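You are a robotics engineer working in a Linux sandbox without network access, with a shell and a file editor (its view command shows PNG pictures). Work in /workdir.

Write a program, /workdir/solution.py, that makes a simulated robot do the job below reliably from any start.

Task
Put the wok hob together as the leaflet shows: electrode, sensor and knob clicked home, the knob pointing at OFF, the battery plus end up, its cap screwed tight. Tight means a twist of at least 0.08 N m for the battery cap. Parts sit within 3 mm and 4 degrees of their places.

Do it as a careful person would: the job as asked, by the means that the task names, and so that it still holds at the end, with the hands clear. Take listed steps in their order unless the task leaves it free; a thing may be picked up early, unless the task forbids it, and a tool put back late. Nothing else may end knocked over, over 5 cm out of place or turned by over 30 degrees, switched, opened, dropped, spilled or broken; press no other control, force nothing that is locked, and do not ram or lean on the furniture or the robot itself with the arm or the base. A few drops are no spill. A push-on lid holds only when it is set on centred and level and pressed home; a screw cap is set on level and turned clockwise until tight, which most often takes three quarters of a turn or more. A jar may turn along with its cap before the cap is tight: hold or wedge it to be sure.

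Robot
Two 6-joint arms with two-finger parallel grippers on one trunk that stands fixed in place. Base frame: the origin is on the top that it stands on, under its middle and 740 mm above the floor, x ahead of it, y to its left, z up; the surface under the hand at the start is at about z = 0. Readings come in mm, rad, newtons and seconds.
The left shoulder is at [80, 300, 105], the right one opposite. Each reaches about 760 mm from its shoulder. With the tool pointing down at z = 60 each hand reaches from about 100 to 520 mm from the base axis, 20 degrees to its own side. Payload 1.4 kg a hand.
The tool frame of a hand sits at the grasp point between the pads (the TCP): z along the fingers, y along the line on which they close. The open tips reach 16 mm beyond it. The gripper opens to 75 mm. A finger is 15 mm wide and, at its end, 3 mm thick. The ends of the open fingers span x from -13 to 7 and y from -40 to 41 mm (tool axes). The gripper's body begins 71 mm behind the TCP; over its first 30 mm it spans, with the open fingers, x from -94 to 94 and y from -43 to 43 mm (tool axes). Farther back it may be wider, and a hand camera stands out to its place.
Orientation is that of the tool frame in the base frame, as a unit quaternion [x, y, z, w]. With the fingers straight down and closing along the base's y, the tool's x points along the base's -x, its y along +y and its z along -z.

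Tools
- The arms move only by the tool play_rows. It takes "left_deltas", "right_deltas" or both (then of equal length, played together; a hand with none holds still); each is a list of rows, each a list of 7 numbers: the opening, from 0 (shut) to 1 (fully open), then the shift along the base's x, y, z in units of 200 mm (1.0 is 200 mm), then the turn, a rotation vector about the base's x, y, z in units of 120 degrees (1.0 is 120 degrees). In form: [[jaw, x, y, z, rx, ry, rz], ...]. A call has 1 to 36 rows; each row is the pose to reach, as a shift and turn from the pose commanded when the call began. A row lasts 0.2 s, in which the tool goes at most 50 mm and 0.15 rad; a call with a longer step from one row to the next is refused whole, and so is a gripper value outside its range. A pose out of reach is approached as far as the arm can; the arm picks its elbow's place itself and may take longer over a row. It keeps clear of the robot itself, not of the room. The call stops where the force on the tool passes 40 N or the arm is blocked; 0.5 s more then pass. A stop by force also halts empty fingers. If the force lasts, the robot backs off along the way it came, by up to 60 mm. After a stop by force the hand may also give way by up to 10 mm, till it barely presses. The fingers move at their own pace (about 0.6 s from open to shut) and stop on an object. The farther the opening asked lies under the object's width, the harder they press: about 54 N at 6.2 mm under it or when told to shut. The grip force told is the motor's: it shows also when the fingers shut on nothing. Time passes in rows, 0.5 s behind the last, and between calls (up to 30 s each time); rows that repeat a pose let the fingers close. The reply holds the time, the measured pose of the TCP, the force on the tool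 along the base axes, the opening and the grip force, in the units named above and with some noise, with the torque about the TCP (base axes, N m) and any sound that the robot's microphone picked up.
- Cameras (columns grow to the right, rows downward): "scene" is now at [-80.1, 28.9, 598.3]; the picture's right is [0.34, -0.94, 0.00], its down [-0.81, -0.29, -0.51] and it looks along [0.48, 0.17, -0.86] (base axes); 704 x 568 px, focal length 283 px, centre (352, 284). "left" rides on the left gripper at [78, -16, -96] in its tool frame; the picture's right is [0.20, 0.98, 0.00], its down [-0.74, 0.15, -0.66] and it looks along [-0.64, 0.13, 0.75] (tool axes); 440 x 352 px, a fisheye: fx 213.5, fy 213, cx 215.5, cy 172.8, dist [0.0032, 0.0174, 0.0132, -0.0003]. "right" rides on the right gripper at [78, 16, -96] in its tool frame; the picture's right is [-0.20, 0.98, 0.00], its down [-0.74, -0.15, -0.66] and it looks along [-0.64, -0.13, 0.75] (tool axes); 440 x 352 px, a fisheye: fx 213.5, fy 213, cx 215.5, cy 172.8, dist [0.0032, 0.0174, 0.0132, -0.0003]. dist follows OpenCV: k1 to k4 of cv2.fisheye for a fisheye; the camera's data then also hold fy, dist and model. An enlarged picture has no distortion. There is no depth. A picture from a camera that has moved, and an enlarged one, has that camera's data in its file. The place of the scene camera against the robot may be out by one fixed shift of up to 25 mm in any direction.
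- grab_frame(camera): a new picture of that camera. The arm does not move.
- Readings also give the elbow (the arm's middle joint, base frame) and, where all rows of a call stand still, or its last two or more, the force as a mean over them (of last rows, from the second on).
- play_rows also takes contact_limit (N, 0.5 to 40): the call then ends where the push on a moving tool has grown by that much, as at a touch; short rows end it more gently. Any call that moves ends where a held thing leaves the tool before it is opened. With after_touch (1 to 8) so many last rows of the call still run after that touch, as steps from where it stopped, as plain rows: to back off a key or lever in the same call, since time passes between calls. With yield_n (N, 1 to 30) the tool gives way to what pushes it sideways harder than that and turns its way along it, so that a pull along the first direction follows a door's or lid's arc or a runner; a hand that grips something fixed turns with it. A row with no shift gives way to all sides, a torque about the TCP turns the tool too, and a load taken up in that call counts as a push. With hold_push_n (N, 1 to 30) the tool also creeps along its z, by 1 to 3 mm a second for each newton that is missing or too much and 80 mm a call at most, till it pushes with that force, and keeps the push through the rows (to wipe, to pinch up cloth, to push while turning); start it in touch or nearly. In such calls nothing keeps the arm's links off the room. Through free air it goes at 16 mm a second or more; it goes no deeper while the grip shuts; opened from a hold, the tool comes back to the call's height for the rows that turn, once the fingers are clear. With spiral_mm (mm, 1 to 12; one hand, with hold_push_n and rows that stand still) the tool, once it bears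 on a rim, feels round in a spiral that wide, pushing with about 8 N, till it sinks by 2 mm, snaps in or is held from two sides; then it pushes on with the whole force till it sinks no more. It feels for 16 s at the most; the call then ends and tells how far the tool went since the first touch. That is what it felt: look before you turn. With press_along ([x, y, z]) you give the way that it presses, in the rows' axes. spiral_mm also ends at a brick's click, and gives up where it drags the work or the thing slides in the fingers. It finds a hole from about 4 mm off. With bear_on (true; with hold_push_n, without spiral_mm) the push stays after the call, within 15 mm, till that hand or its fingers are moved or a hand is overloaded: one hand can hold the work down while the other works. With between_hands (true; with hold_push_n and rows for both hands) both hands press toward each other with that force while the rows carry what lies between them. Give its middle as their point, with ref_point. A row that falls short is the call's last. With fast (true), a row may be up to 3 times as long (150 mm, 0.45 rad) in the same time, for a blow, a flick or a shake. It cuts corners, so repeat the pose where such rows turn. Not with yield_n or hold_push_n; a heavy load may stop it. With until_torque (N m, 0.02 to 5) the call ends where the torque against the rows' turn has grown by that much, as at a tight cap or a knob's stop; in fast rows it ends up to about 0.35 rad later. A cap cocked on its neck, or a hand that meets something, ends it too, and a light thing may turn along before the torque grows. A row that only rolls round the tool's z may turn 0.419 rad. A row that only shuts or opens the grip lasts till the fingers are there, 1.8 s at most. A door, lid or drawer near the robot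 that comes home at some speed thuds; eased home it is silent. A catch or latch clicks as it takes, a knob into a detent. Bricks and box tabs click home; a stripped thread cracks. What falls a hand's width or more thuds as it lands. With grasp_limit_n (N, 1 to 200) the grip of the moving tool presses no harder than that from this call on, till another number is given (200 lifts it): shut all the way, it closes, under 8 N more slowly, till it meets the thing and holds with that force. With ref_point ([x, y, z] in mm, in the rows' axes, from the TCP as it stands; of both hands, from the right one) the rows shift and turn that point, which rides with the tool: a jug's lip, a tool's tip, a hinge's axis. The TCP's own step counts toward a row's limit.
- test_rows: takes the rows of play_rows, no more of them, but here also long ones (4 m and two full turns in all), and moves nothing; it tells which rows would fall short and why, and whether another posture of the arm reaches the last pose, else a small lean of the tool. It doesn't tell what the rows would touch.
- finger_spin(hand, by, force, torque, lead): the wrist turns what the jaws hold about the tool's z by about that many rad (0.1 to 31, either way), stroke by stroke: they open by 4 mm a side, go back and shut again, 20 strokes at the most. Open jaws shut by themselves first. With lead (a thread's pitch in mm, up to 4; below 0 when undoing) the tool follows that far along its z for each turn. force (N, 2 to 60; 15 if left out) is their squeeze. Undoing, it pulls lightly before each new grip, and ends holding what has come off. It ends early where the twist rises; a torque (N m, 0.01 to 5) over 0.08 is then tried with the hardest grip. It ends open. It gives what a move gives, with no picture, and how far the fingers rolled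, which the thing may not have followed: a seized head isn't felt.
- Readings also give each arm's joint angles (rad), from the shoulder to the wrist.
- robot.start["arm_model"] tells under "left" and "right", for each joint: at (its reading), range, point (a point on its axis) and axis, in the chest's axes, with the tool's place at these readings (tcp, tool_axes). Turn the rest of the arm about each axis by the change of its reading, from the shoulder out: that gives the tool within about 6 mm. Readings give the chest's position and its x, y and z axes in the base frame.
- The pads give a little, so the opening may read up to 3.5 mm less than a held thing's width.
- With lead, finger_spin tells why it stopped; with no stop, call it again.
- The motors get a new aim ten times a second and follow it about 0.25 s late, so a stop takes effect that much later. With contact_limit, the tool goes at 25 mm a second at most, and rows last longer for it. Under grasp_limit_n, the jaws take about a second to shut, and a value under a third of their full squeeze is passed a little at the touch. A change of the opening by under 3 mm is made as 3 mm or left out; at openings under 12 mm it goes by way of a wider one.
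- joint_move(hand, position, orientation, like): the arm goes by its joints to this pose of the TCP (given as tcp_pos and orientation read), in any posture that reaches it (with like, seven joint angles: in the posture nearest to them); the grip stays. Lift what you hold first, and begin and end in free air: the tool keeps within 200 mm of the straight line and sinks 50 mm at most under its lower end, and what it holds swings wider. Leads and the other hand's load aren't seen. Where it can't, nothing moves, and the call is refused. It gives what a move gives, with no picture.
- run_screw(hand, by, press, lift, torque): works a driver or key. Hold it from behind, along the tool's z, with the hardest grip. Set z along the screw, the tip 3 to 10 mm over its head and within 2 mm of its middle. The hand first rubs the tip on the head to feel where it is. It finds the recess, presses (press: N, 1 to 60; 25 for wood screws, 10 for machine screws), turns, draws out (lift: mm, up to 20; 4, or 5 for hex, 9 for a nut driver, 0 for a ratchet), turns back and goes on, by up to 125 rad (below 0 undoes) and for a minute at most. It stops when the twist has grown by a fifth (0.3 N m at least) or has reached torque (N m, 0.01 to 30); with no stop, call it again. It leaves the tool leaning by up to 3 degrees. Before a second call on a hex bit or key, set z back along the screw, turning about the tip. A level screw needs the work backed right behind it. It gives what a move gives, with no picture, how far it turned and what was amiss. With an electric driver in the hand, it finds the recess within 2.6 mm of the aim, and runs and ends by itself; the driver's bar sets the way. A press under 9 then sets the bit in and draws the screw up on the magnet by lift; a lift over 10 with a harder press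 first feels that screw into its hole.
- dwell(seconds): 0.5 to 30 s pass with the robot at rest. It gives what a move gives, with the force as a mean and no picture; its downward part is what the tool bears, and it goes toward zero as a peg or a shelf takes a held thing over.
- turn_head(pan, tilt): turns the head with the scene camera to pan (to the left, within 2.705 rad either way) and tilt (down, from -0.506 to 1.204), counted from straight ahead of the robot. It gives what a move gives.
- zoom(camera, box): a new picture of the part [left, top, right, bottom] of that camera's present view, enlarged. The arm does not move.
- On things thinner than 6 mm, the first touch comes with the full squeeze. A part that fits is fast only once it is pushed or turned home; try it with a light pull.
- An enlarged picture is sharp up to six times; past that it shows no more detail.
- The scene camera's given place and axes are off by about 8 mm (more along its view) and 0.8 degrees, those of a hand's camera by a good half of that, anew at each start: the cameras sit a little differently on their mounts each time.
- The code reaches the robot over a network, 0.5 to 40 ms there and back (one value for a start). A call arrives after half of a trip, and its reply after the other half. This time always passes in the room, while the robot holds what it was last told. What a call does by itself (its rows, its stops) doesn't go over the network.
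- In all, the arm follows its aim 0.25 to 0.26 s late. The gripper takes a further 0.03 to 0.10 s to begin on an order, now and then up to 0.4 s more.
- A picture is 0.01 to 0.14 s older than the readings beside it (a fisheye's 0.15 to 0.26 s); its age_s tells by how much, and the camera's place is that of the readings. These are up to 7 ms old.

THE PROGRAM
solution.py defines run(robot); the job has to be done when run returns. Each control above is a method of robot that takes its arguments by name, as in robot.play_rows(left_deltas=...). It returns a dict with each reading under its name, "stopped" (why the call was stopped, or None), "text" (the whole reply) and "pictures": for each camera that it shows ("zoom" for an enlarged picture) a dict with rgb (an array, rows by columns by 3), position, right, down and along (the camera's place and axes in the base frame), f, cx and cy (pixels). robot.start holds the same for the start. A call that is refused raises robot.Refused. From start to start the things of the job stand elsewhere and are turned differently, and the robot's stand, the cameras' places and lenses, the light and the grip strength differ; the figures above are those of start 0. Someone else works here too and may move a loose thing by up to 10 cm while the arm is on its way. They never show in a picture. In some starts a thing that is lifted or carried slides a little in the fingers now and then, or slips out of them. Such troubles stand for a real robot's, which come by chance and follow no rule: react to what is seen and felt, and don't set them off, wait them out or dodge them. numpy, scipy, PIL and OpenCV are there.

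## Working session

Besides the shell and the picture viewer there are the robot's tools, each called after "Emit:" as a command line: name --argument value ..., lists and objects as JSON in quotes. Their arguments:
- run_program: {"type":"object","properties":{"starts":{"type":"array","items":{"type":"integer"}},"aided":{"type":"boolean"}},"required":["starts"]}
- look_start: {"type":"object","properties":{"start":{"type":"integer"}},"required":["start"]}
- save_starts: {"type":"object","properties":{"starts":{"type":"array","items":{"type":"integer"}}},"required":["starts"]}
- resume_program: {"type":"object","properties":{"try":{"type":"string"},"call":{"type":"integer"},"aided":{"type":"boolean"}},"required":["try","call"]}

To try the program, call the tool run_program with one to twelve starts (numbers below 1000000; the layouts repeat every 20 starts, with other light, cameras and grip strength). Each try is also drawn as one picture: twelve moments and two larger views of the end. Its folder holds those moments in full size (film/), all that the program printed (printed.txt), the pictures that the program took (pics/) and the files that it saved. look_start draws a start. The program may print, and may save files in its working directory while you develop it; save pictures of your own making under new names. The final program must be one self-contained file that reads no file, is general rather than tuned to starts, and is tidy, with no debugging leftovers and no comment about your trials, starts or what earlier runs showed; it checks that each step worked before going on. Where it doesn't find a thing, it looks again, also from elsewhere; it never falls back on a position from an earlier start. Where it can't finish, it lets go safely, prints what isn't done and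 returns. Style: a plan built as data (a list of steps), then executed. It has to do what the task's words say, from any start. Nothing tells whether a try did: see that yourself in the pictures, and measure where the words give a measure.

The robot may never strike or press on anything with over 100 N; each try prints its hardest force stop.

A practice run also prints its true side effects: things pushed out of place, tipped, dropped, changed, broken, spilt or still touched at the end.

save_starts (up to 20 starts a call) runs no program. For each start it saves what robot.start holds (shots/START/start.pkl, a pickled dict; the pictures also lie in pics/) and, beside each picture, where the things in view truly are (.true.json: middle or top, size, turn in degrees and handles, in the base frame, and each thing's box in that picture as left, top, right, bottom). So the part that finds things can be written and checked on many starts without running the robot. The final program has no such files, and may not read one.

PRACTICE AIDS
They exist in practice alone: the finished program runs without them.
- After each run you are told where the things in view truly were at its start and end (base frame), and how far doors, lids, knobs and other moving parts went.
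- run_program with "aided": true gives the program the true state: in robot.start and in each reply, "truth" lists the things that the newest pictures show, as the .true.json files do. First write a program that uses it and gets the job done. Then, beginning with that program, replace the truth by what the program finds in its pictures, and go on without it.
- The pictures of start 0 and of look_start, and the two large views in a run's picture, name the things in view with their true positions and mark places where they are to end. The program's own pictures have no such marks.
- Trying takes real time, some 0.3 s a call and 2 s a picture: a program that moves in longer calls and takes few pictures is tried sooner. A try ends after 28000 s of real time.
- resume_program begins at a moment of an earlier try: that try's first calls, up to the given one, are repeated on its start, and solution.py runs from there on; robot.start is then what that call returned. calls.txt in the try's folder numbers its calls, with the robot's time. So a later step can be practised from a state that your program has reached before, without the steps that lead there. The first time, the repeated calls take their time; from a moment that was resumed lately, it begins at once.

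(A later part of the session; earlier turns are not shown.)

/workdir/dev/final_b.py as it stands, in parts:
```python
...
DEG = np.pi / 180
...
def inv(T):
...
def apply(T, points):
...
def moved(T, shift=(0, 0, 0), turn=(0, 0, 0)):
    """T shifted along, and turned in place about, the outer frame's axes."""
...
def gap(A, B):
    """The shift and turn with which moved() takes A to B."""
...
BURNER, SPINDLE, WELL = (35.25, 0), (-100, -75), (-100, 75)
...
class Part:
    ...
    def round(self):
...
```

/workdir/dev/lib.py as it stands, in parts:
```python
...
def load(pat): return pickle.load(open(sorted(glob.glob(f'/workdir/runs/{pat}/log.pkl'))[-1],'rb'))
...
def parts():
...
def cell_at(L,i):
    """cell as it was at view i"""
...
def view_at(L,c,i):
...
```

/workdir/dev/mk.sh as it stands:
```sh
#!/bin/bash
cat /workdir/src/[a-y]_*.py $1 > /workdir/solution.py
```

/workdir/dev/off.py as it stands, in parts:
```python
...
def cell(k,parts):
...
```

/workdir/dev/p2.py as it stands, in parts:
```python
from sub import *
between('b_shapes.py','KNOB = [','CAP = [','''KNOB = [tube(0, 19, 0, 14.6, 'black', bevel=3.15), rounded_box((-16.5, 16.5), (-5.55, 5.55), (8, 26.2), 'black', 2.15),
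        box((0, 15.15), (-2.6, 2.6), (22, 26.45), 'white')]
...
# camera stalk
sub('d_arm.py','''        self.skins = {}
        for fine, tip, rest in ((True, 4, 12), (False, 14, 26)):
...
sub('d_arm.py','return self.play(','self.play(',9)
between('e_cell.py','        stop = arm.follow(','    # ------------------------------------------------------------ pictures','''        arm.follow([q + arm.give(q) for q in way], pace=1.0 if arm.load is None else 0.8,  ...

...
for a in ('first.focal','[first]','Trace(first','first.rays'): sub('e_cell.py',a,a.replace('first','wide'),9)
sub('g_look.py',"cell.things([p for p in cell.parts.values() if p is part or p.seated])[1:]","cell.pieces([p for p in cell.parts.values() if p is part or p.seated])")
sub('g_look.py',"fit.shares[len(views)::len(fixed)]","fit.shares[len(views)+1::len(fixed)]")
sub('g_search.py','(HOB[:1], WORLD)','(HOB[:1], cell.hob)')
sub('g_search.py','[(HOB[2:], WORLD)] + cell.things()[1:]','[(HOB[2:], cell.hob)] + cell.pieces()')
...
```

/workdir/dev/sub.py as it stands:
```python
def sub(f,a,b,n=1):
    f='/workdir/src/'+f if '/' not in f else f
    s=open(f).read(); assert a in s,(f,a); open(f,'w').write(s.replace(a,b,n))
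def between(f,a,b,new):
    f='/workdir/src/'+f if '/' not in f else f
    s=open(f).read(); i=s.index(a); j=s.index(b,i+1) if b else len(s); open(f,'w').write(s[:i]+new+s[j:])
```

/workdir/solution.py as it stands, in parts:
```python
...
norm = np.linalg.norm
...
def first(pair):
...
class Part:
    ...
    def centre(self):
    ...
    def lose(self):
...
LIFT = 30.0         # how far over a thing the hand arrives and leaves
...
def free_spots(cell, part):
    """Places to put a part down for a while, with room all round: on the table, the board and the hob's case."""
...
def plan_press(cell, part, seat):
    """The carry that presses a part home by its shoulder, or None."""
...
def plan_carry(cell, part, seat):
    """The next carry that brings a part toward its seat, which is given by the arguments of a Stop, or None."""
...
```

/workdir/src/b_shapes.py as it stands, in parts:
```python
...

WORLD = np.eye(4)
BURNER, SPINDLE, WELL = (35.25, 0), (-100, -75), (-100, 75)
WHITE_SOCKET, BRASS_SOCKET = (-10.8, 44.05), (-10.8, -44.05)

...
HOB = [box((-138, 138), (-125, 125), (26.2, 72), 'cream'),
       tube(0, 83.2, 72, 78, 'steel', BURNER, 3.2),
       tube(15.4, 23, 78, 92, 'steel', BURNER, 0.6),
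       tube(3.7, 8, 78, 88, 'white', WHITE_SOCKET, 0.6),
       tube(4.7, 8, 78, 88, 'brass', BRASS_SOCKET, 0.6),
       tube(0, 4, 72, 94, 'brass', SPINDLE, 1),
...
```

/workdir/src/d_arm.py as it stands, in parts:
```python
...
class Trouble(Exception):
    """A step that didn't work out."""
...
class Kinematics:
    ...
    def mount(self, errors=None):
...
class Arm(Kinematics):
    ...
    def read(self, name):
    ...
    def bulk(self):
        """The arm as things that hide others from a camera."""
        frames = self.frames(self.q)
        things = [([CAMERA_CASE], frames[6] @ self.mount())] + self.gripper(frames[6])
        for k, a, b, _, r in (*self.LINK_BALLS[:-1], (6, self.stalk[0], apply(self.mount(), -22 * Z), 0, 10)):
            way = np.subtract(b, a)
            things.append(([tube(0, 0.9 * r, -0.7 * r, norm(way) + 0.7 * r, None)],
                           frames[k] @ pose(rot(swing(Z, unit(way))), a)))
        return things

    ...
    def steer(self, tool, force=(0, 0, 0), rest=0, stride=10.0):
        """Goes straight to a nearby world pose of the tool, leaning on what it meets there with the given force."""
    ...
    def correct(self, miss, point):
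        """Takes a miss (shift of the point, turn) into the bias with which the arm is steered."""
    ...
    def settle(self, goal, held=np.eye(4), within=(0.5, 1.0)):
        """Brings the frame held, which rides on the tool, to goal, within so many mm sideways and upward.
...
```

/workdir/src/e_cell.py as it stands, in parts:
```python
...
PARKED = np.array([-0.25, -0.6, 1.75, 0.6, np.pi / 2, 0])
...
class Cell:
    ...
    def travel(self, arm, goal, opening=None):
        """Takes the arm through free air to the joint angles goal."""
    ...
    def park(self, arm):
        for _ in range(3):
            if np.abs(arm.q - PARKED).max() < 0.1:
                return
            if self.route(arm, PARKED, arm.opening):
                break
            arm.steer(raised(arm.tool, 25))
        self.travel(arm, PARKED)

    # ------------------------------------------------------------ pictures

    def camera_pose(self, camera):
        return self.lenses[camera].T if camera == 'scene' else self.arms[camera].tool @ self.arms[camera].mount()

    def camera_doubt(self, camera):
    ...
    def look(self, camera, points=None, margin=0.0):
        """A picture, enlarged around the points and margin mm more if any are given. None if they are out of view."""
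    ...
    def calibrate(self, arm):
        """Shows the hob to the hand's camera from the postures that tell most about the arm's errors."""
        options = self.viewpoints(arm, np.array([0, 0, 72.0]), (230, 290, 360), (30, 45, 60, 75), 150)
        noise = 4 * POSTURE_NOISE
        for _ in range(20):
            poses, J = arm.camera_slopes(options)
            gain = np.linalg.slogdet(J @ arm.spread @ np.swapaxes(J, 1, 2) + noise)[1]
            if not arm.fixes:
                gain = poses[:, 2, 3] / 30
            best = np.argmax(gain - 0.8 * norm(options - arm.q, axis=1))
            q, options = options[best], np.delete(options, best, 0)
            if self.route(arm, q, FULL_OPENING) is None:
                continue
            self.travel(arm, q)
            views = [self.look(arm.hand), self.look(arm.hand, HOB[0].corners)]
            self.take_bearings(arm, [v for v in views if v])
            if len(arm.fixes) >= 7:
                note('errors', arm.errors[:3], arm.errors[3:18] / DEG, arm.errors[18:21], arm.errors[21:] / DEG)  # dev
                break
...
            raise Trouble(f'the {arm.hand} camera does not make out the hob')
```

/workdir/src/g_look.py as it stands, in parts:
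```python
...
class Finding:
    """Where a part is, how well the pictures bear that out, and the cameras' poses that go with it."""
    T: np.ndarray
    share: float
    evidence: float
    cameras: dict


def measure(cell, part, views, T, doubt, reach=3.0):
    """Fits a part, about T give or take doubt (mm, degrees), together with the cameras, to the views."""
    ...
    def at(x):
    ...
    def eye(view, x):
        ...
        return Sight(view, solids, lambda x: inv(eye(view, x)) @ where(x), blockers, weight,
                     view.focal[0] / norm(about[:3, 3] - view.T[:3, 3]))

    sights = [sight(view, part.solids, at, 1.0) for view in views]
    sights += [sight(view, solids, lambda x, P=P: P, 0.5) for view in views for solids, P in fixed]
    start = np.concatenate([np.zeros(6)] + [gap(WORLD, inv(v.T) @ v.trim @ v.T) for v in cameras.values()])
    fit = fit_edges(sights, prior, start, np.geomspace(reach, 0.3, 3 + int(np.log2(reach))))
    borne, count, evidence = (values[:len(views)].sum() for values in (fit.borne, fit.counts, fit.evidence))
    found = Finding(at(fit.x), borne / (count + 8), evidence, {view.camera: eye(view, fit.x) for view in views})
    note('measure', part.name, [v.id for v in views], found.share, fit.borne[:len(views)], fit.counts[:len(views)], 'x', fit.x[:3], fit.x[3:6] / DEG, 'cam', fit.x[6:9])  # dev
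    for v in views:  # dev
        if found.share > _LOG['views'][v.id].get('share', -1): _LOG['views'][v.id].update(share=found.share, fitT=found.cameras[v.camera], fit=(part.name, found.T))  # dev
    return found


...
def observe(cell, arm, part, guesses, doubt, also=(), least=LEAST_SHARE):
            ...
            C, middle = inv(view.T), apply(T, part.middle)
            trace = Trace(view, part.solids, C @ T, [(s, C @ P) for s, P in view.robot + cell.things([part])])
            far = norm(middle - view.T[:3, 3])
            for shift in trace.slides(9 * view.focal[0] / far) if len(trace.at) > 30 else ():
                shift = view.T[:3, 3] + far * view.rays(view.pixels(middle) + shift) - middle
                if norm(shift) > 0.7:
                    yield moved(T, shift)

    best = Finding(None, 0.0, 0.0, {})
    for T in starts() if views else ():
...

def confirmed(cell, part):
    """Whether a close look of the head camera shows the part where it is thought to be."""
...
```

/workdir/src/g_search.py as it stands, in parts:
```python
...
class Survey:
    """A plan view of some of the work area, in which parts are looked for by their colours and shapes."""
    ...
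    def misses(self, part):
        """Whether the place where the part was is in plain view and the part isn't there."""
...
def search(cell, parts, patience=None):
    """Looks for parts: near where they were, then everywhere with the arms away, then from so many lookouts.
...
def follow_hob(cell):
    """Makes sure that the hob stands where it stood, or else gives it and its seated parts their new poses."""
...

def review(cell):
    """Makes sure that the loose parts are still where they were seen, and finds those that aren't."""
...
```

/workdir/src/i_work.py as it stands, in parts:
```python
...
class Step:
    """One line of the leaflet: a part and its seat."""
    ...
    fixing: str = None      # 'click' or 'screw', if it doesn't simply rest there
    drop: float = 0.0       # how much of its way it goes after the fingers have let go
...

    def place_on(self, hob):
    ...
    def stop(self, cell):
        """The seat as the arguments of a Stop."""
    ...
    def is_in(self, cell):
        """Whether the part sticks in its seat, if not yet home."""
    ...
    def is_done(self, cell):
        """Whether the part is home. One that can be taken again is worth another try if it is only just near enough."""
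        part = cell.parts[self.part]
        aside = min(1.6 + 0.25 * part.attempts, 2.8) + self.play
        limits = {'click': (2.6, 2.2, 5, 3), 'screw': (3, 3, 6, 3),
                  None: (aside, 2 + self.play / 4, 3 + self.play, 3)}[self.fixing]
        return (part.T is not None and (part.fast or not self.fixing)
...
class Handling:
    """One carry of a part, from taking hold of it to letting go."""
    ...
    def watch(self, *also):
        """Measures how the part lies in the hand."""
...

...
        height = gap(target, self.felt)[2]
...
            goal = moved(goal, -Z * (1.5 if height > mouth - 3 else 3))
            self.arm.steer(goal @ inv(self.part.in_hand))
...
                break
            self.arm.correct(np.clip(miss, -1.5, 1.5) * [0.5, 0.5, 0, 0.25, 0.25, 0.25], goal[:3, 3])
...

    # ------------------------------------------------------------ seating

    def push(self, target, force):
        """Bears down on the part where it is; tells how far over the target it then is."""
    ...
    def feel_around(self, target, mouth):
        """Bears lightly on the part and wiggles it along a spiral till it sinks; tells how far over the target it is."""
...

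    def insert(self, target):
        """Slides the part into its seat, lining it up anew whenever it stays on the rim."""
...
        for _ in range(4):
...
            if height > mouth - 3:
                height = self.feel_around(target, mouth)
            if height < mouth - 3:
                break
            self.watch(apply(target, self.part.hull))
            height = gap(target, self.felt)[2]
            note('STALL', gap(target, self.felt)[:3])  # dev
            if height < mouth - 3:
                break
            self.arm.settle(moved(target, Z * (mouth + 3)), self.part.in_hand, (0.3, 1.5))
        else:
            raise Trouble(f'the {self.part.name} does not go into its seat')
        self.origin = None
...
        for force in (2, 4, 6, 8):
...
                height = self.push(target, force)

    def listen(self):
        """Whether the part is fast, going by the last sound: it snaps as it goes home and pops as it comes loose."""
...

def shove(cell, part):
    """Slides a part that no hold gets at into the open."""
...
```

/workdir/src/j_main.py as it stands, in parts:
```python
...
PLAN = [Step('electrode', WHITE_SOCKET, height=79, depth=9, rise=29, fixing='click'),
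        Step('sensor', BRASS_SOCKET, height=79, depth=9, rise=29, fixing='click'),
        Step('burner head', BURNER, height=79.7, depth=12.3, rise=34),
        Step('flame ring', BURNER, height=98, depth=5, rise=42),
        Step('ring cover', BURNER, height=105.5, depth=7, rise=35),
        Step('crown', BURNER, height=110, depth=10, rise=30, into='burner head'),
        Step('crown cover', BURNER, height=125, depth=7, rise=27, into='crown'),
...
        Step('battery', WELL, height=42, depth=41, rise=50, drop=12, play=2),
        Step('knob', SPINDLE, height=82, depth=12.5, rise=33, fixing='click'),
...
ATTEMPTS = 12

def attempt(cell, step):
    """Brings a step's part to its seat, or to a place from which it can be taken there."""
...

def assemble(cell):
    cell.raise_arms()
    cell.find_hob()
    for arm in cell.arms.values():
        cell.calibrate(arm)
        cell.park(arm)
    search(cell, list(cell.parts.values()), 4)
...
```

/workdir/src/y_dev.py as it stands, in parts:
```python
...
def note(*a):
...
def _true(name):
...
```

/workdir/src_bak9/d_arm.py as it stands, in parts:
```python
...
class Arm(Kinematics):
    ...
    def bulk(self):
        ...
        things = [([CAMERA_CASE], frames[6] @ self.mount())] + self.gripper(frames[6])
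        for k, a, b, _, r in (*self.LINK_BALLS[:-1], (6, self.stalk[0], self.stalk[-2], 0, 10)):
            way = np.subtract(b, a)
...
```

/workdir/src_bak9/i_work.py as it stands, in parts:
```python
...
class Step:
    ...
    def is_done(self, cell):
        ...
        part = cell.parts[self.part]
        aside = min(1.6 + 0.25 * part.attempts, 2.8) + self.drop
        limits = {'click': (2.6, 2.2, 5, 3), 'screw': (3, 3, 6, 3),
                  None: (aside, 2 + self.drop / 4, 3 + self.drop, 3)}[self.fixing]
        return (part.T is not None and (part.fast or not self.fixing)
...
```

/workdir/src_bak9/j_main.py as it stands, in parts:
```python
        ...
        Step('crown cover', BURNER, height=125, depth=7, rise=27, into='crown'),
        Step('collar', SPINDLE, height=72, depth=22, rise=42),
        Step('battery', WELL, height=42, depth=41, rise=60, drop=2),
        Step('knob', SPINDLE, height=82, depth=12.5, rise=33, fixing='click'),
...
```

```bash
cd /workdir/dev; diff -rq ../src ../src_bak9; cat > e40.py <<'EOF'
from sub import *
sub('d_arm.py',"(6, self.stalk[0], self.stalk[-2], 0, 10)","(6, self.stalk[0], apply(self.mount(), -22 * Z), 0, 10)")
sub('e_cell.py',"""                return
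        raise Trouble(f'the {arm.hand} camera does not make out the hob')""","""                break
        if len(arm.fixes) < 4:
            raise Trouble(f'the {arm.hand} camera does not make out the hob')""")
sub('i_work.py',"""after the fingers have let go
""","""after the fingers have let go
    play: float = 0.0       # how loosely it sits there
""")
sub('i_work.py',"2.8) + self.drop","2.8) + self.play")
sub('i_work.py',"(aside, 2 + self.drop / 4, 3 + self.drop, 3)","(aside, 2 + self.play / 4, 3 + self.play, 3)")
between('i_work.py',"    def lower(self","    # ------------------------------------------------------------ seating",'''    def lower(self, target, mouth=np.inf, floor=-8.0):
        """Lets the part sink till something bears it or it is down to floor; tells how far over the target that is."""
        height = gap(target, self.felt)[2]
        goal = moved(target, Z * height)
        while height > floor:
            goal = moved(goal, -Z * (1.5 if height > mouth - 3 else 3))
            self.arm.steer(goal @ inv(self.part.in_hand))
            height, miss = gap(target, self.felt)[2], gap(self.felt, goal)
            note('  h', gap(target, goal)[2], height, miss[:2], miss[3:] / DEG, self.arm.read('force'))  # dev
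            if miss[2] < -5:
                break
            self.arm.correct(np.clip(miss, -1.5, 1.5) * [0.5, 0.5, 0, 0.25, 0.25, 0.25], goal[:3, 3])
        return height

''')
between('i_work.py',"    def insert(self","    def listen",'''    def insert(self, target):
        """Slides the part into its seat, lining it up anew whenever it stays on the rim."""
        mouth, floor = self.step.depth - self.step.drop, 2 if self.step.drop else -8
        for _ in range(4):
            height = self.lower(target, mouth, floor)
            if height > mouth - 3:
                height = self.feel_around(target, mouth)
            if height < mouth - 3:
                break
            self.watch(apply(target, self.part.hull))
            height = gap(target, self.felt)[2]
            note('STALL', gap(target, self.felt)[:3])  # dev
            if height < mouth - 3:
                break
            self.arm.settle(moved(target, Z * (mouth + 3)), self.part.in_hand, (0.3, 1.5))
        else:
            raise Trouble(f'the {self.part.name} does not go into its seat')
        self.origin = None
        if self.step.drop:
            height = self.lower(target, mouth, floor)
        for force in (2, 4, 6, 8):
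            if height > max(floor, 1):
                height = self.push(target, force)

''')
sub('j_main.py',"Step('collar', SPINDLE, height=72, depth=22, rise=42)","Step('collar', SPINDLE, height=72, depth=22, rise=39, drop=3)")
sub('j_main.py',"rise=60, drop=2)","rise=50, drop=12, play=2)")
EOF
python e40.py; grep -n "battery\|  h \|  F " ../runs/034_start132/notes.txt | awk -F'c' '1' | sed -n '/battery cost/,/PUT battery/p' | cut -c1-170 | head -60; ls ../runs/034_start132 ../runs/034_start132/film
```

```text
373:[810s c634 v221] battery cost 1.54 [('L', 23, 14, 0.9, '')]
374:[814s c637 v223] measure battery [221, 222] 0.77 [209.  80.] [272.  93.] x [-0.14  0.43  0.28] [-0.13 -0.03 -0.01] cam [ 1.99  0.23 -0.15]
379:[821s c646 v225] measure battery [223, 224] 0.88 [183.  19.] [201.  21.] x [-1.4  -1.36  0.34] [-0.61 -0.27 -0.01] cam [ 0.92 -0.56 -1.18]
382:[831s c651 v228] measure battery [225, 226, 227] 0.88 [150.  16.  60.] [161.  19.  69.] x [-0.15 -1.51  0.98] [-0.15  0.09  0.  ] cam [-0.4   0.4  -1.28]
385:[840s c663 v231] measure battery [228, 229, 230] 0.90 [155.  18.  63.] [164.  21.  69.] x [-0.07  0.86 -1.1 ] [-0.13 -0.2  -0.  ] cam [-0.04 -0.48 -0.23]
388:[845s c669 v234] measure battery [231, 232, 233] 0.90 [156.  15.  63.] [165.  17.  69.] x [0.09 0.28 0.12] [-0.06  0.06  0.  ] cam [ 0.08 -0.02 -0.14]
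390:[846s c670 v234]   h 39.76 41.21 [-0.48  0.18] [-0.11 -0.17 -0.13] [-0.4, 1.5, 0.0]
391:[847s c671 v234]   h 38.26 39.87 [ 0.16 -0.08] [-0.13 -0.31 -0.1 ] [0.9, -0.2, -0.1]
392:[848s c672 v234]   h 36.76 38.21 [ 0.18 -0.64] [-0.16 -0.35 -0.23] [2.0, -0.2, 2.0]
393:[850s c673 v234]   h 35.26 38.22 [ 0.12 -0.55] [-0.13 -0.2  -0.23] [0.6, 0.3, 2.2]
394:[851s c674 v234]   h 33.76 37.99 [-0.02 -0.2 ] [-0.15 -0.17 -0.11] [0.9, 0.2, 5.3]
395:[853s c675 v234]   h 32.26 38.07 [-0.05 -0.29] [-0.13  0.02 -0.16] [0.3, -0.2, 4.7]
396:[856s c676 v234]   F 4 [-0.03  0.33 38.04  0.01 -0.63 -0.3 ] [-1.9, 0.9, 5.0] [-0.04, 0.09, -0.06]
397:[860s c677 v234]   F 4 [ 0.78  0.34 38.08  0.25 -0.16  0.51] [1.4, -0.8, 6.9] [0.01, 0.12, 0.04]
398:[864s c678 v234]   F 4 [ 1.11  0.79 37.53  0.13 -0.28 -0.05] [-0.5, 1.2, 3.1] [0.02, 0.02, -0.04]
399:[868s c679 v234]   F 4 [ 0.26  0.92 33.12  0.36  0.5   0.45] [1.7, -0.8, 0.9] [0.08, -0.03, 0.05]
400:[871s c680 v234]   F 3 [ 1.05  0.34 29.64  0.15  0.3  -0.4 ] [1.3, 1.3, 1.9] [0.0, 0.0, -0.05]
401:[874s c681 v234]   F 2 [ 1.01  0.16 27.92  0.16  0.19 -0.15] [1.5, 0.4, 0.4] [0.03, 0.02, -0.06]
402:[877s c682 v234]   F 4 [ 0.82  0.22 24.35  0.15  0.18  0.12] [2.3, 1.1, 1.0] [-0.04, -0.04, -0.07]
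403:[880s c683 v234]   F 6 [ 0.56  0.77 18.74  0.08  0.47  0.33] [1.3, 0.9, 1.7] [0.06, 0.0, 0.02]
404:[883s c684 v234]   F 8 [ 0.46  0.94 11.14  0.01  0.75  0.34] [2.4, 0.4, 1.4] [0.05, -0.05, 0.02]
406:[893s c692 v237] measure battery [234, 235, 236] 0.73 [113.   0.  17.] [130.   0.  41.] x [-0.77 -0.64 -0.5 ] [ 0.2  -0.65 -0.  ] cam [ 0.44 -2.63  0.52]
407:[894s c692 v237] measure battery [234, 235, 236] 0.34 [64.  0. 11.] [148.   0.  62.] x [-1.02 -0.95 -0.48] [-0.12 -0.54 -0.06] cam [ 0.34 -2.67  0.54]
408:[895s c692 v237] measure battery [234, 235, 236] 0.72 [113.   0.  16.] [130.   0.  40.] x [-0.05 -0.8  -0.05] [ 0.19 -0.62 -0.  ] cam [ 0.43 -2.63  0.52]
409:[896s c692 v237] measure battery [234, 235, 236] 0.66 [114.   0.  22.] [151.   0.  46.] x [ 1.21  0.47 -3.69] [-0.04 -0.8   0.  ] cam [-0.07 -1.41 -1.49]
410:[897s c692 v237] measure battery [234, 235, 236] 0.66 [114.   0.  22.] [151.   0.  46.] x [ 1.5   0.23 -3.63] [-0.03 -0.79  0.  ] cam [-0.05 -1.42 -1.48]
411:[897s c692 v237] PUT battery [1.   1.5  0.67 0.  ] None
../runs/034_start132:
calls.txt
film
film.png
log.pkl
notes.txt
pics
printed.txt
solution.py

../runs/034_start132/film:
00_0s.png
01_36s.png
02_70s.png
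03_114s.png
04_165s.png
05_209s.png
06_291s.png
07_359s.png
08_494s.png
09_677s.png
10_752s.png
11_876s.png
```

```bash
cd /workdir/runs; ls 036_start132 036_start132/pics | head -30; cut -c1-200 036_start132/printed.txt | head -50; tail -45 036_start132/solution.py; cut -c1-150 036_start132/notes.txt | tail -30
```

```text
036_start132:
calls.txt
film
film.png
printed.txt
solution.py
['time: 594.8', 'left_tcp_pos: [269.5, 302.4, 109.1]', 'left_orientation: [-0.27, 0.944, 0.043, 0.183]', 'left_force: [2.3, -0.1, 1.0]', 'left_mean force: [3.31, -0.65, 1.57]', 'left_ft_torque: [0.06,
def run(robot):
    print([l for l in robot.start['text'].split('\n') if not l.startswith(('right_','chest','head'))][:7])ls: cannot access '036_start132/pics': No such file or directory
cut: 036_start132/notes.txt: No such file or directory
```

```bash
cd /workdir/runs; tail -3 036_start132/calls.txt | cut -c1-200; sed -n 668,694p 034_start132/calls.txt | cut -c1-120; cat 036_start132/printed.txt | cut -c1-600; ls 036_start132/film
```

```text
682 592.6 s play_rows
683 593.7 s play_rows
684 594.8 s play_rows
668 578.1 s zoom
669 578.1 s zoom
670 579.5 s play_rows
671 580.2 s play_rows
672 581.0 s play_rows
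673 581.7 s play_rows
674 582.4 s play_rows
675 583.1 s play_rows
676 584.5 s play_rows
677 586.0 s play_rows
678 587.5 s play_rows
679 589.0 s play_rows
680 590.3 s play_rows
681 591.5 s play_rows
682 592.6 s play_rows
683 593.7 s play_rows
684 594.8 s play_rows
685 595.7 s play_rows
686 596.5 s play_rows
687 597.6 s play_rows
688 598.5 s play_rows
689 599.4 s play_rows
690 599.4 s zoom
691 599.5 s zoom
692 599.5 s zoom
693 602.8 s zoom
694 602.9 s zoom
['time: 594.8', 'left_tcp_pos: [269.5, 302.4, 109.1]', 'left_orientation: [-0.27, 0.944, 0.043, 0.183]', 'left_force: [2.3, -0.1, 1.0]', 'left_mean force: [3.31, -0.65, 1.57]', 'left_ft_torque: [0.06, -0.05, 0.06]', 'left_opening: 12.6']
00_0s.png
01_30s.png
02_60s.png
03_94s.png
04_120s.png
05_157s.png
06_209s.png
07_261s.png
08_323s.png
09_398s.png
10_494s.png
11_595s.png
```

View /workdir/runs/036_start132/film.png

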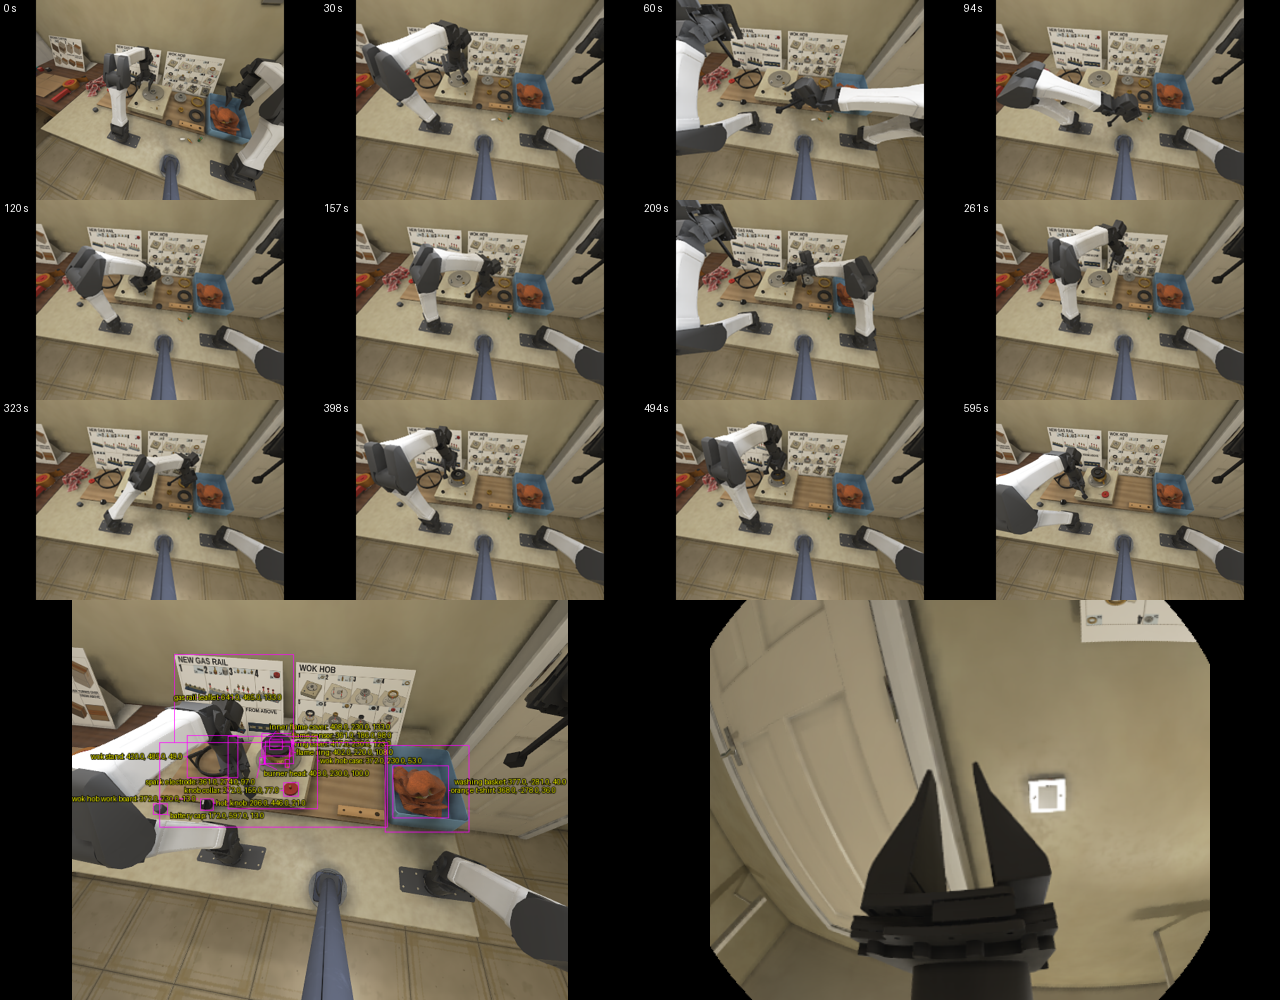

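```bash
cd /workdir/dev; cat > e41.py <<'EOF'
from sub import *
sub('g_look.py','''    """Where a part is, how well the pictures bear that out, and the cameras' poses that go with it."""
    T: np.ndarray
    share: float
''','''    """Where a part is, how well the pictures bear that out, and the cameras' poses that go with it."""
    T: np.ndarray
    share: float        # of its outline that the pictures show
    lack: float         # the share that they ought to show and don't; both are small for a hidden part
''')
sub('g_look.py','''    found = Finding(at(fit.x), borne / (count + 8), evidence, {view.camera: eye(view, fit.x) for view in views})
''','''    found = Finding(at(fit.x), borne / (count + 8), (count - borne) / (count + 8), evidence,
                    {view.camera: eye(view, fit.x) for view in views})
''')
sub('g_look.py',"Finding(None, 0.0, 0.0, {})","Finding(None, 0.0, 0.0, 0.0, {})")
EOF
python e41.py; cat > s2.py <<'EOF'
from lib import *
import lib,sys
lib.note=lambda *a:None
from collections import defaultdict
R=defaultdict(list)
for run in sorted(glob.glob('/workdir/runs/'+sys.argv[1])):
    if run.endswith('034_start131'): continue
    L=load(os.path.basename(run))
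    for n in L['states']:
        i=next(k for k,d in enumerate(L['views']) if d['call']>n)
        c=cell_at(L,i); v=view_at(L,c,i); C=inv(v.T); c.hob=L['states'][n]['hob']
        for p in c.parts.values():
            if p.seated and p.name not in('electrode','sensor','knob','battery cap'):
                t=time.time()
                f=measure(c,p,[v],p.T,(0.7,0.7,0.3,1,1,1.5),2)
                bad=run.endswith('132') and n>680
                R[p.name,bad].append((round(f.lack,2),round(f.share,2),run[-3:],i,round(time.time()-t,1)))
for k,r in R.items():
    r=sorted(r,reverse=True); print(k,len(r),'median',r[len(r)//2][:2],r[0][4],' '.join(f'{a}/{b}@{s}:{i}' for a,b,s,i,_ in r[:6]))
EOF
time python s2.py '034*' | sed 's/np.float64//g'
```

```text
('burner head', False) 100 median ((0.06), (0.79)) 0.2 0.18/0.68@133:130 0.17/0.76@134:109 0.15/0.78@133:113 0.14/0.78@137:127 0.14/0.73@134:126 0.13/0.81@130:131
('flame ring', False) 90 median ((0.06), (0.72)) 0.3 0.35/0.41@139:304 0.33/0.33@139:255 0.28/0.5@133:168 0.24/0.38@135:284 0.23/0.41@133:208 0.22/0.56@133:248
('ring cover', False) 81 median ((0.08), (0.69)) 0.2 0.23/0.66@134:139 0.23/0.59@130:256 0.17/0.72@133:147 0.16/0.76@130:189 0.15/0.76@134:275 0.15/0.76@134:272
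('crown', False) 72 median ((0.0), (0.74)) 0.3 0.43/0.0@139:255 0.14/0.73@130:202 0.1/0.65@133:269 0.08/0.6@130:256 0.04/0.85@135:211 0.04/0.65@138:299
('crown cover', False) 58 median ((0.22), (0.6)) 0.3 0.45/0.15@130:256 0.44/0.38@139:231 0.4/0.42@139:307 0.4/0.42@139:215 0.39/0.43@139:274 0.34/0.48@138:223
('collar', False) 49 median ((0.0), (0.88)) 0.3 0.09/0.73@138:238 0.07/0.75@133:269 0.06/0.79@130:234 0.05/0.8@136:225 0.04/0.79@139:255 0.04/0.79@137:254
('battery', False) 40 median ((0.0), (0.0)) 0.3 0.21/0.66@138:262 0.17/0.69@138:238 0.14/0.72@139:231 0.14/0.72@138:275 0.14/0.72@138:223 0.14/0.68@130:256
('wok stand', False) 8 median ((0.08), (0.9)) 0.4 0.15/0.83@130:327 0.1/0.89@134:275 0.09/0.89@137:303 0.08/0.9@139:307 0.08/0.9@138:314 0.08/0.9@136:304
('burner head', True) 4 median ((0.32), (0.45)) 0.2 0.44/0.35@132:237 0.38/0.42@132:278 0.32/0.45@132:295 0.0/0.27@132:259
('flame ring', True) 4 median ((0.36), (0.42)) 0.3 0.4/0.37@132:278 0.39/0.39@132:237 0.36/0.42@132:295 0.0/0.33@132:259
('ring cover', True) 4 median ((0.72), (0.08)) 0.3 0.8/0.12@132:237 0.75/0.15@132:278 0.72/0.08@132:259 0.65/0.25@132:295
('crown', True) 4 median ((0.48), (0.26)) 0.4 0.59/0.14@132:295 0.52/0.23@132:278 0.48/0.26@132:237 0.0/0.0@132:259
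('crown cover', True) 4 median ((0.1), (0.75)) 0.3 0.16/0.7@132:278 0.14/0.71@132:295 0.1/0.75@132:237 0.0/0.73@132:259
('collar', True) 4 median ((0.0), (0.83)) 0.3 0.02/0.86@132:237 0.02/0.8@132:259 0.0/0.83@132:295 0.0/0.83@132:278
('battery', True) 4 median ((0.0), (0.0)) 0.3 0.09/0.76@132:259 0.0/0.0@132:295 0.0/0.0@132:278 0.0/0.0@132:237
('wok stand', True) 1 median ((0.16), (0.82)) 0.4 0.16/0.82@132:295
real	3m50.337s
user	4m3.804s
sys	0m1.224s
```

```bash
cd /workdir/dev; grep -n "for arm in cell.arms.values():" -A1 ../src/*.py | grep -B1 "park" ; cat > e42.py <<'EOF'
from sub import *
between('g_look.py','def confirmed(',None,'''def lacking(cell, part, view=None):
    """The share of a part's outline that the head camera misses where the part is thought to be."""
    view = view or cell.look('scene', apply(part.T, part.hull), 15)
    return measure(cell, part, [view], part.T, (0.7, 0.7, 0.3, 1, 1, 1.5), 2).lack if view else 0.0


''')
sub('e_cell.py','''        self.travel(arm, PARKED)

''','''        self.travel(arm, PARKED)

    def clear_view(self):
        for arm in self.arms.values():
            self.park(arm)

''')
sub('g_search.py','''        for arm in cell.arms.values():
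            cell.park(arm)
''','''        cell.clear_view()
''',2)
between('g_search.py','def review(cell)',None,'''def review_seats(cell):
    """Makes sure that the parts that merely rest in their seats are still there, and finds those that aren't."""
    resting = [part for part in cell.parts.values() if part.seated and not part.fast]
    view, excusable = resting and cell.look('scene', apply(cell.hob, HOB[0].corners), 15), 0.5
    if all(lacking(cell, part, view) < excusable for part in resting):
        return
    cell.clear_view()
    while resting:
        lack, part = max(((lacking(cell, part), part) for part in resting), key=first)
        note('LACK', part.name, lack)  # dev
        if lack < excusable:
            return
        seat = part.T
        resting.remove(part)
        part.lose()
        search(cell, [part], 1)
        if part.T is None and lack > 0.6:
            return
        if part.T is None or norm(part.centre - part.last_seen) < 3:
            part.T, part.seated = seat, True
        else:
            excusable = 0.3


def review(cell):
    """Makes sure that the parts are still where they were seen, and finds those that aren't."""
    def lost():
        return [part for part in cell.parts.values() if part.T is None and part.last_seen is not None]

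    follow_hob(cell)
    survey = Survey(cell, 'scene', tile=540)
    gone = [p for p in cell.parts.values() if p.T is not None and not (p.seated or p.fast) and survey.misses(p)]
    for part in gone:
        note('GONE', part.name, part.centre, _true(part.name))  # dev
        part.lose()
    if gone:
        search(cell, lost(), 3)
    if not lost():
        review_seats(cell)


''')
between('j_main.py','def attempt(','def assemble','''def in_the_way(cell, step):
    """The parts of later steps that lie over a step's seat, and with them its own if it does, the highest first."""
    own, spot = cell.parts[step.part], step.seat(cell)[:3, 3]
    parts = [cell.parts[later.part] for later in PLAN[PLAN.index(step):]]
    parts = [p for p in parts if p.T is not None and not p.fast and p.attempts < ATTEMPTS // 2
             and p.centre[2] > max(spot[2], CASE_TOP) and norm((p.centre - spot)[:2]) < p.radius + own.radius]
    return sorted(parts, key=lambda p: -apply(p.T, p.hull)[:, 2].max()) if parts != [own] else []


def attempt(cell, step):
    """Makes one move toward a step's end: clears its seat, or brings its part there or to a better place to take it."""
    part = cell.parts[step.part]
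    part.seat = step.seat(cell)
    if part.T is not None and not step.is_done(cell) and any(set_aside(cell, p) for p in in_the_way(cell, step)):
        return
    part.attempts += 1
    if part.T is None:
        search(cell, [part])
        if part.T is None:
            part.attempts += ATTEMPTS // 3
            raise Trouble(f'the {part.name} is not to be found')
        if in_the_way(cell, step):
            return
    if not step.is_done(cell):
        press = part.shoulder and step.is_in(cell) and plan_press(cell, part, step.stop(cell))
        carry = press or plan_carry(cell, part, step.stop(cell))
        if carry:
            Handling(cell, step, carry).run()
        else:
            shove(cell, part)
    part.seated = step.is_done(cell)


''')
sub('i_work.py','def shove(cell, part):','''def set_aside(cell, part):
    """Takes a part off the hob to a free spot; tells whether there was a way to do so."""
    part.attempts += 1
    for x, y, z in (apply(inv(cell.hob), spot) for spot in free_spots(cell, part)):
        step = Step(part.name, (x, y), height=z, depth=7, rise=LIFT)
        carry = plan_carry(cell, part, step.stop(cell))
        if carry:
            part.seated = False
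            Handling(cell, step, carry).run()
            return True
    return False


def shove(cell, part):''')
sub('b_shapes.py','WORLD = np.eye(4)\n','WORLD = np.eye(4)\nCASE_TOP = 72\n')
EOF
python e42.py; grep -n "\b72\b" ../src/[c-j]_*.py; echo "034_start132 692" > resume.txt; ./mk.sh rs.py; python -m py_compile ../solution.py
```

```text
../src/g_search.py:214:        for arm in cell.arms.values():
../src/g_search.py-215-            cell.park(arm)
--
../src/g_search.py:255:        for arm in cell.arms.values():
../src/g_search.py-256-            cell.park(arm)
../src/e_cell.py:251:        off = np.sqrt(np.trace(doubt[3:, 3:]) + np.trace(doubt[:3, :3]) / norm(T[:3, 3] - 72 * Z) ** 2)
../src/e_cell.py:302:                    at = view.pixels(apply(hob, 72 * Z)) + trace.slides(0.11 * view.focal[0])[0]
../src/e_cell.py:303:                    hob[:2, 3] = view.on_level(at, 72)[:2]
../src/e_cell.py:344:        options = self.viewpoints(arm, np.array([0, 0, 72.0]), (230, 290, 360), (30, 45, 60, 75), 150)
../src/g_search.py:233:    C, middle, guesses, found = inv(view.T), apply(cell.hob, 72 * Z), [cell.hob], []
../src/g_search.py:238:        guesses.append(moved(T, view.on_level(view.pixels(middle) + shift, 72) - middle))
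../src/h_plan.py:135:    spots += [(x, y, 12) for x in range(-125, 51, 25) for y in range(-350, 351, 25)] + [apply(cell.hob, (-105, 0, 72))]
../src/j_main.py:10:        Step('collar', SPINDLE, height=72, depth=22, rise=39, drop=3),
../src/j_main.py:14:        Step('wok stand', BURNER, height=72, depth=6, rise=88)]
```

```bash
cd /workdir/src; sed -i 's/np.array(\[0, 0, 72.0\])/CASE_TOP * Z/; s/\b72 \* Z/CASE_TOP * Z/; s/on_level(at, 72)/on_level(at, CASE_TOP)/; s/+ shift, 72)/+ shift, CASE_TOP)/' e_cell.py g_search.py; cd ../dev; python - <<'EOF'
from sub import *
sub('h_plan.py'," + [apply(cell.hob, (-105, 0, 72))]\n    spots = np.array(spots, float)","\n    spots = np.array(spots + [apply(cell.hob, (-105, 0, CASE_TOP))], float)")
EOF
./mk.sh rs.py; python -m py_compile ../solution.py; cat resume.txt; grep -n CASE_TOP ../src/*.py | cut -c1-160
```

```text
034_start132 692
../src/b_shapes.py:5:CASE_TOP = 72
../src/e_cell.py:251:        off = np.sqrt(np.trace(doubt[3:, 3:]) + np.trace(doubt[:3, :3]) / norm(T[:3, 3] - CASE_TOP * Z) ** 2)
../src/e_cell.py:302:                    at = view.pixels(apply(hob, CASE_TOP * Z)) + trace.slides(0.11 * view.focal[0])[0]
../src/e_cell.py:303:                    hob[:2, 3] = view.on_level(at, CASE_TOP)[:2]
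../src/e_cell.py:344:        options = self.viewpoints(arm, CASE_TOP * Z, (230, 290, 360), (30, 45, 60, 75), 150)
../src/g_search.py:233:    C, middle, guesses, found = inv(view.T), apply(cell.hob, CASE_TOP * Z), [cell.hob], []
../src/g_search.py:238:        guesses.append(moved(T, view.on_level(view.pixels(middle) + shift, CASE_TOP) - middle))
../src/h_plan.py:136:    spots = np.array(spots + [apply(cell.hob, (-105, 0, CASE_TOP))], float)
../src/j_main.py:23:             and p.centre[2] > max(spot[2], CASE_TOP) and norm((p.centre - spot)[:2]) < p.radius + own.radius]
```

Emit:
resume_program --try "034_start132" --call 692

```text
start 132: the program ran to its end; ended at 1215 s after 768 calls; force stops 0; side effects: none; picture: runs/040_start132/film.png
truly, at the start (base frame, mm): burner head middle [464.0, 25.0, 32.0], turned -90.0 degrees; flame ring middle [464.0, -108.0, 19.0], turned -90.0 degrees; ring cover middle [336.0, -108.0, 19.0], turned -90.0 degrees; inner flame crown middle [348.0, 1.0, 23.0], turned -94.0 degrees; inner flame cover middle [227.0, 58.0, 20.0], turned 147.0 degrees; wok stand middle [420.0, 485.0, 49.0], turned -90.0 degrees; knob collar middle [382.0, 622.0, 17.0], turned -16.0 degrees; hob battery middle [176.0, -138.0, 25.0], turned -159.0 degrees; spark electrode middle [155.0, -41.0, 6.0], turned -159.0 degrees; flame sensor middle [158.0, -87.0, 7.0], turned 58.0 degrees; hob knob middle [206.0, 446.0, 21.0], turned -94.0 degrees; battery cap middle [172.0, 597.0, 13.0], turned -35.0 degrees; orange t-shirt middle [368.0, -278.0, 36.0], its own corners (two of the hem, then the upper outer ends) [[372.0, -357.0, 5.0], [364.0, -285.0, 5.0], [466.0, -229.0, 5.0], [291.0, -333.0, 5.0]], the middle of its top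 edge [391.0, -194.0, 9.0], 21% lying open; wok hob case middle [372.0, 230.0, 53.0], turned -90.0 degrees; washing basket middle [377.0, -281.0, 40.0], turned 0.0 degrees; wok hob work board middle [372.0, 230.0, 13.0], turned -90.0 degrees
truly, at the end (base frame, mm): burner head middle [407.0, 230.0, 100.0], turned -62.0 degrees; flame ring middle [407.0, 230.0, 105.0], turned -53.0 degrees; ring cover middle [407.0, 230.0, 113.0], turned 45.0 degrees; inner flame crown middle [407.0, 230.0, 121.0], turned -125.0 degrees; inner flame cover middle [407.0, 230.0, 133.0], turned -148.0 degrees; wok stand middle [407.0, 230.0, 109.0], turned -180.0 degrees; knob collar middle [272.0, 155.0, 77.0], turned -29.0 degrees; hob battery middle [273.0, 306.0, 67.0], turned -48.0 degrees; spark electrode middle [361.0, 274.0, 97.0], turned -130.0 degrees; flame sensor middle [361.0, 186.0, 98.0], turned -30.0 degrees; hob knob middle [272.0, 155.0, 95.0], turned -90.0 degrees; battery cap middle [272.0, 305.0, 85.0], turned -106.0 degrees; orange t-shirt middle [368.0, -278.0, 36.0], its own corners (two of the hem, then the upper outer ends) [[372.0, -357.0, 5.0], [364.0, -285.0, 5.0], [466.0, -229.0, 5.0], [291.0, -333.0, 5.0]], the middle of its top edge [391.0, -194.0, 9.0], 21% lying open; washing basket middle [377.0, -281.0, 40.0], turned 0.0 degrees; wok hob case middle [372.0, 230.0, 53.0], turned -90.0 degrees; wok hob work board middle [372.0, 230.0, 13.0], turned -90.0 degrees
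[]
```

```bash
cd /workdir; cp -r src src_bak10; grep -E "LACK|found|cost|TROUBLE|PUT|GONE|STALL|SLID|  >" runs/040_start132/notes.txt | cut -c1-200
```

```text
[24s c13 v11] LACK ring cover 0.82
[41s c32 v30] found ring cover 0 0.96 [ 47.86   1.1  121.15] 4.48 true None
[48s c38 v36] LACK flame ring 0.57
[71s c67 v64] LACK burner head 0.17
[71s c67 v64] crown cover cost 1.61 [('L', 23, 42, 1.2, '')]
[134s c127 v79] PUT crown cover [0.87 0.53 0.09 0.  ] None
[144s c137 v88] LACK flame ring 0.63
[181s c181 v130] found flame ring 0 0.83 [ 29.99  -9.85 107.09] 3.37 true None
[185s c185 v134] ring cover cost 1.74 [('L', 15, 20.8, 1.2, '')]
[223s c227 v146] PUT ring cover [0.05 1.13 0.28 0.  ] None
[227s c231 v150] crown cost 1.32 [('L', 23, 38, 0.8, '')]
[298s c303 v166] PUT crown [4.28 0.81 0.2  0.  ] None
[302s c307 v170] flame ring cost 2.57 [('L', 15, 13.8, 1.6, '')]
[336s c344 v180] PUT flame ring [ 0.36 -0.27  0.07  0.  ] None
[340s c348 v184] ring cover cost 1.73 [('L', 15, 20.8, 1.2, '')]
[379s c385 v194] PUT ring cover [0.74 0.04 0.15 0.  ] None
[384s c389 v198] crown cost 1.23 [('L', 23, 38, 0.8, '')]
[435s c441 v211] PUT crown [0.6  0.05 0.1  0.  ] None
[440s c445 v215] crown cover cost 1.59 [('L', 23, 42, 1.2, '')]
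[492s c491 v228] PUT crown cover [0.45 0.07 0.09 0.  ] None
[499s c495 v232] knob cost 2.77 [('L', -7, 38, 1.0, '')]
[561s c542 v242]    > play_rows None ['heard: snap']
[571s c550 v245] PUT knob [0.09 0.57 0.4  0.12] None
[576s c554 v249] battery cap cost 1.79 [('L', 7, 30, 0.6, '')]
[885s c715 v268] PUT battery cap [0.76 0.5  0.68 0.  ] None
[892s c719 v272] wok stand cost 1.49 [('L', 30, 6.3, 0.7, '')]
[949s c762 v282] PUT wok stand [0.12 0.15 0.06 0.2 ] None
```

```bash
cd /workdir/dev; ./mk.sh; python -m py_compile ../solution.py; df -h /workdir | tail -1; du -sh ../runs
```

```text
/dev/vda        252G  5.7G   76G   7% /
4.2G	../runs
```

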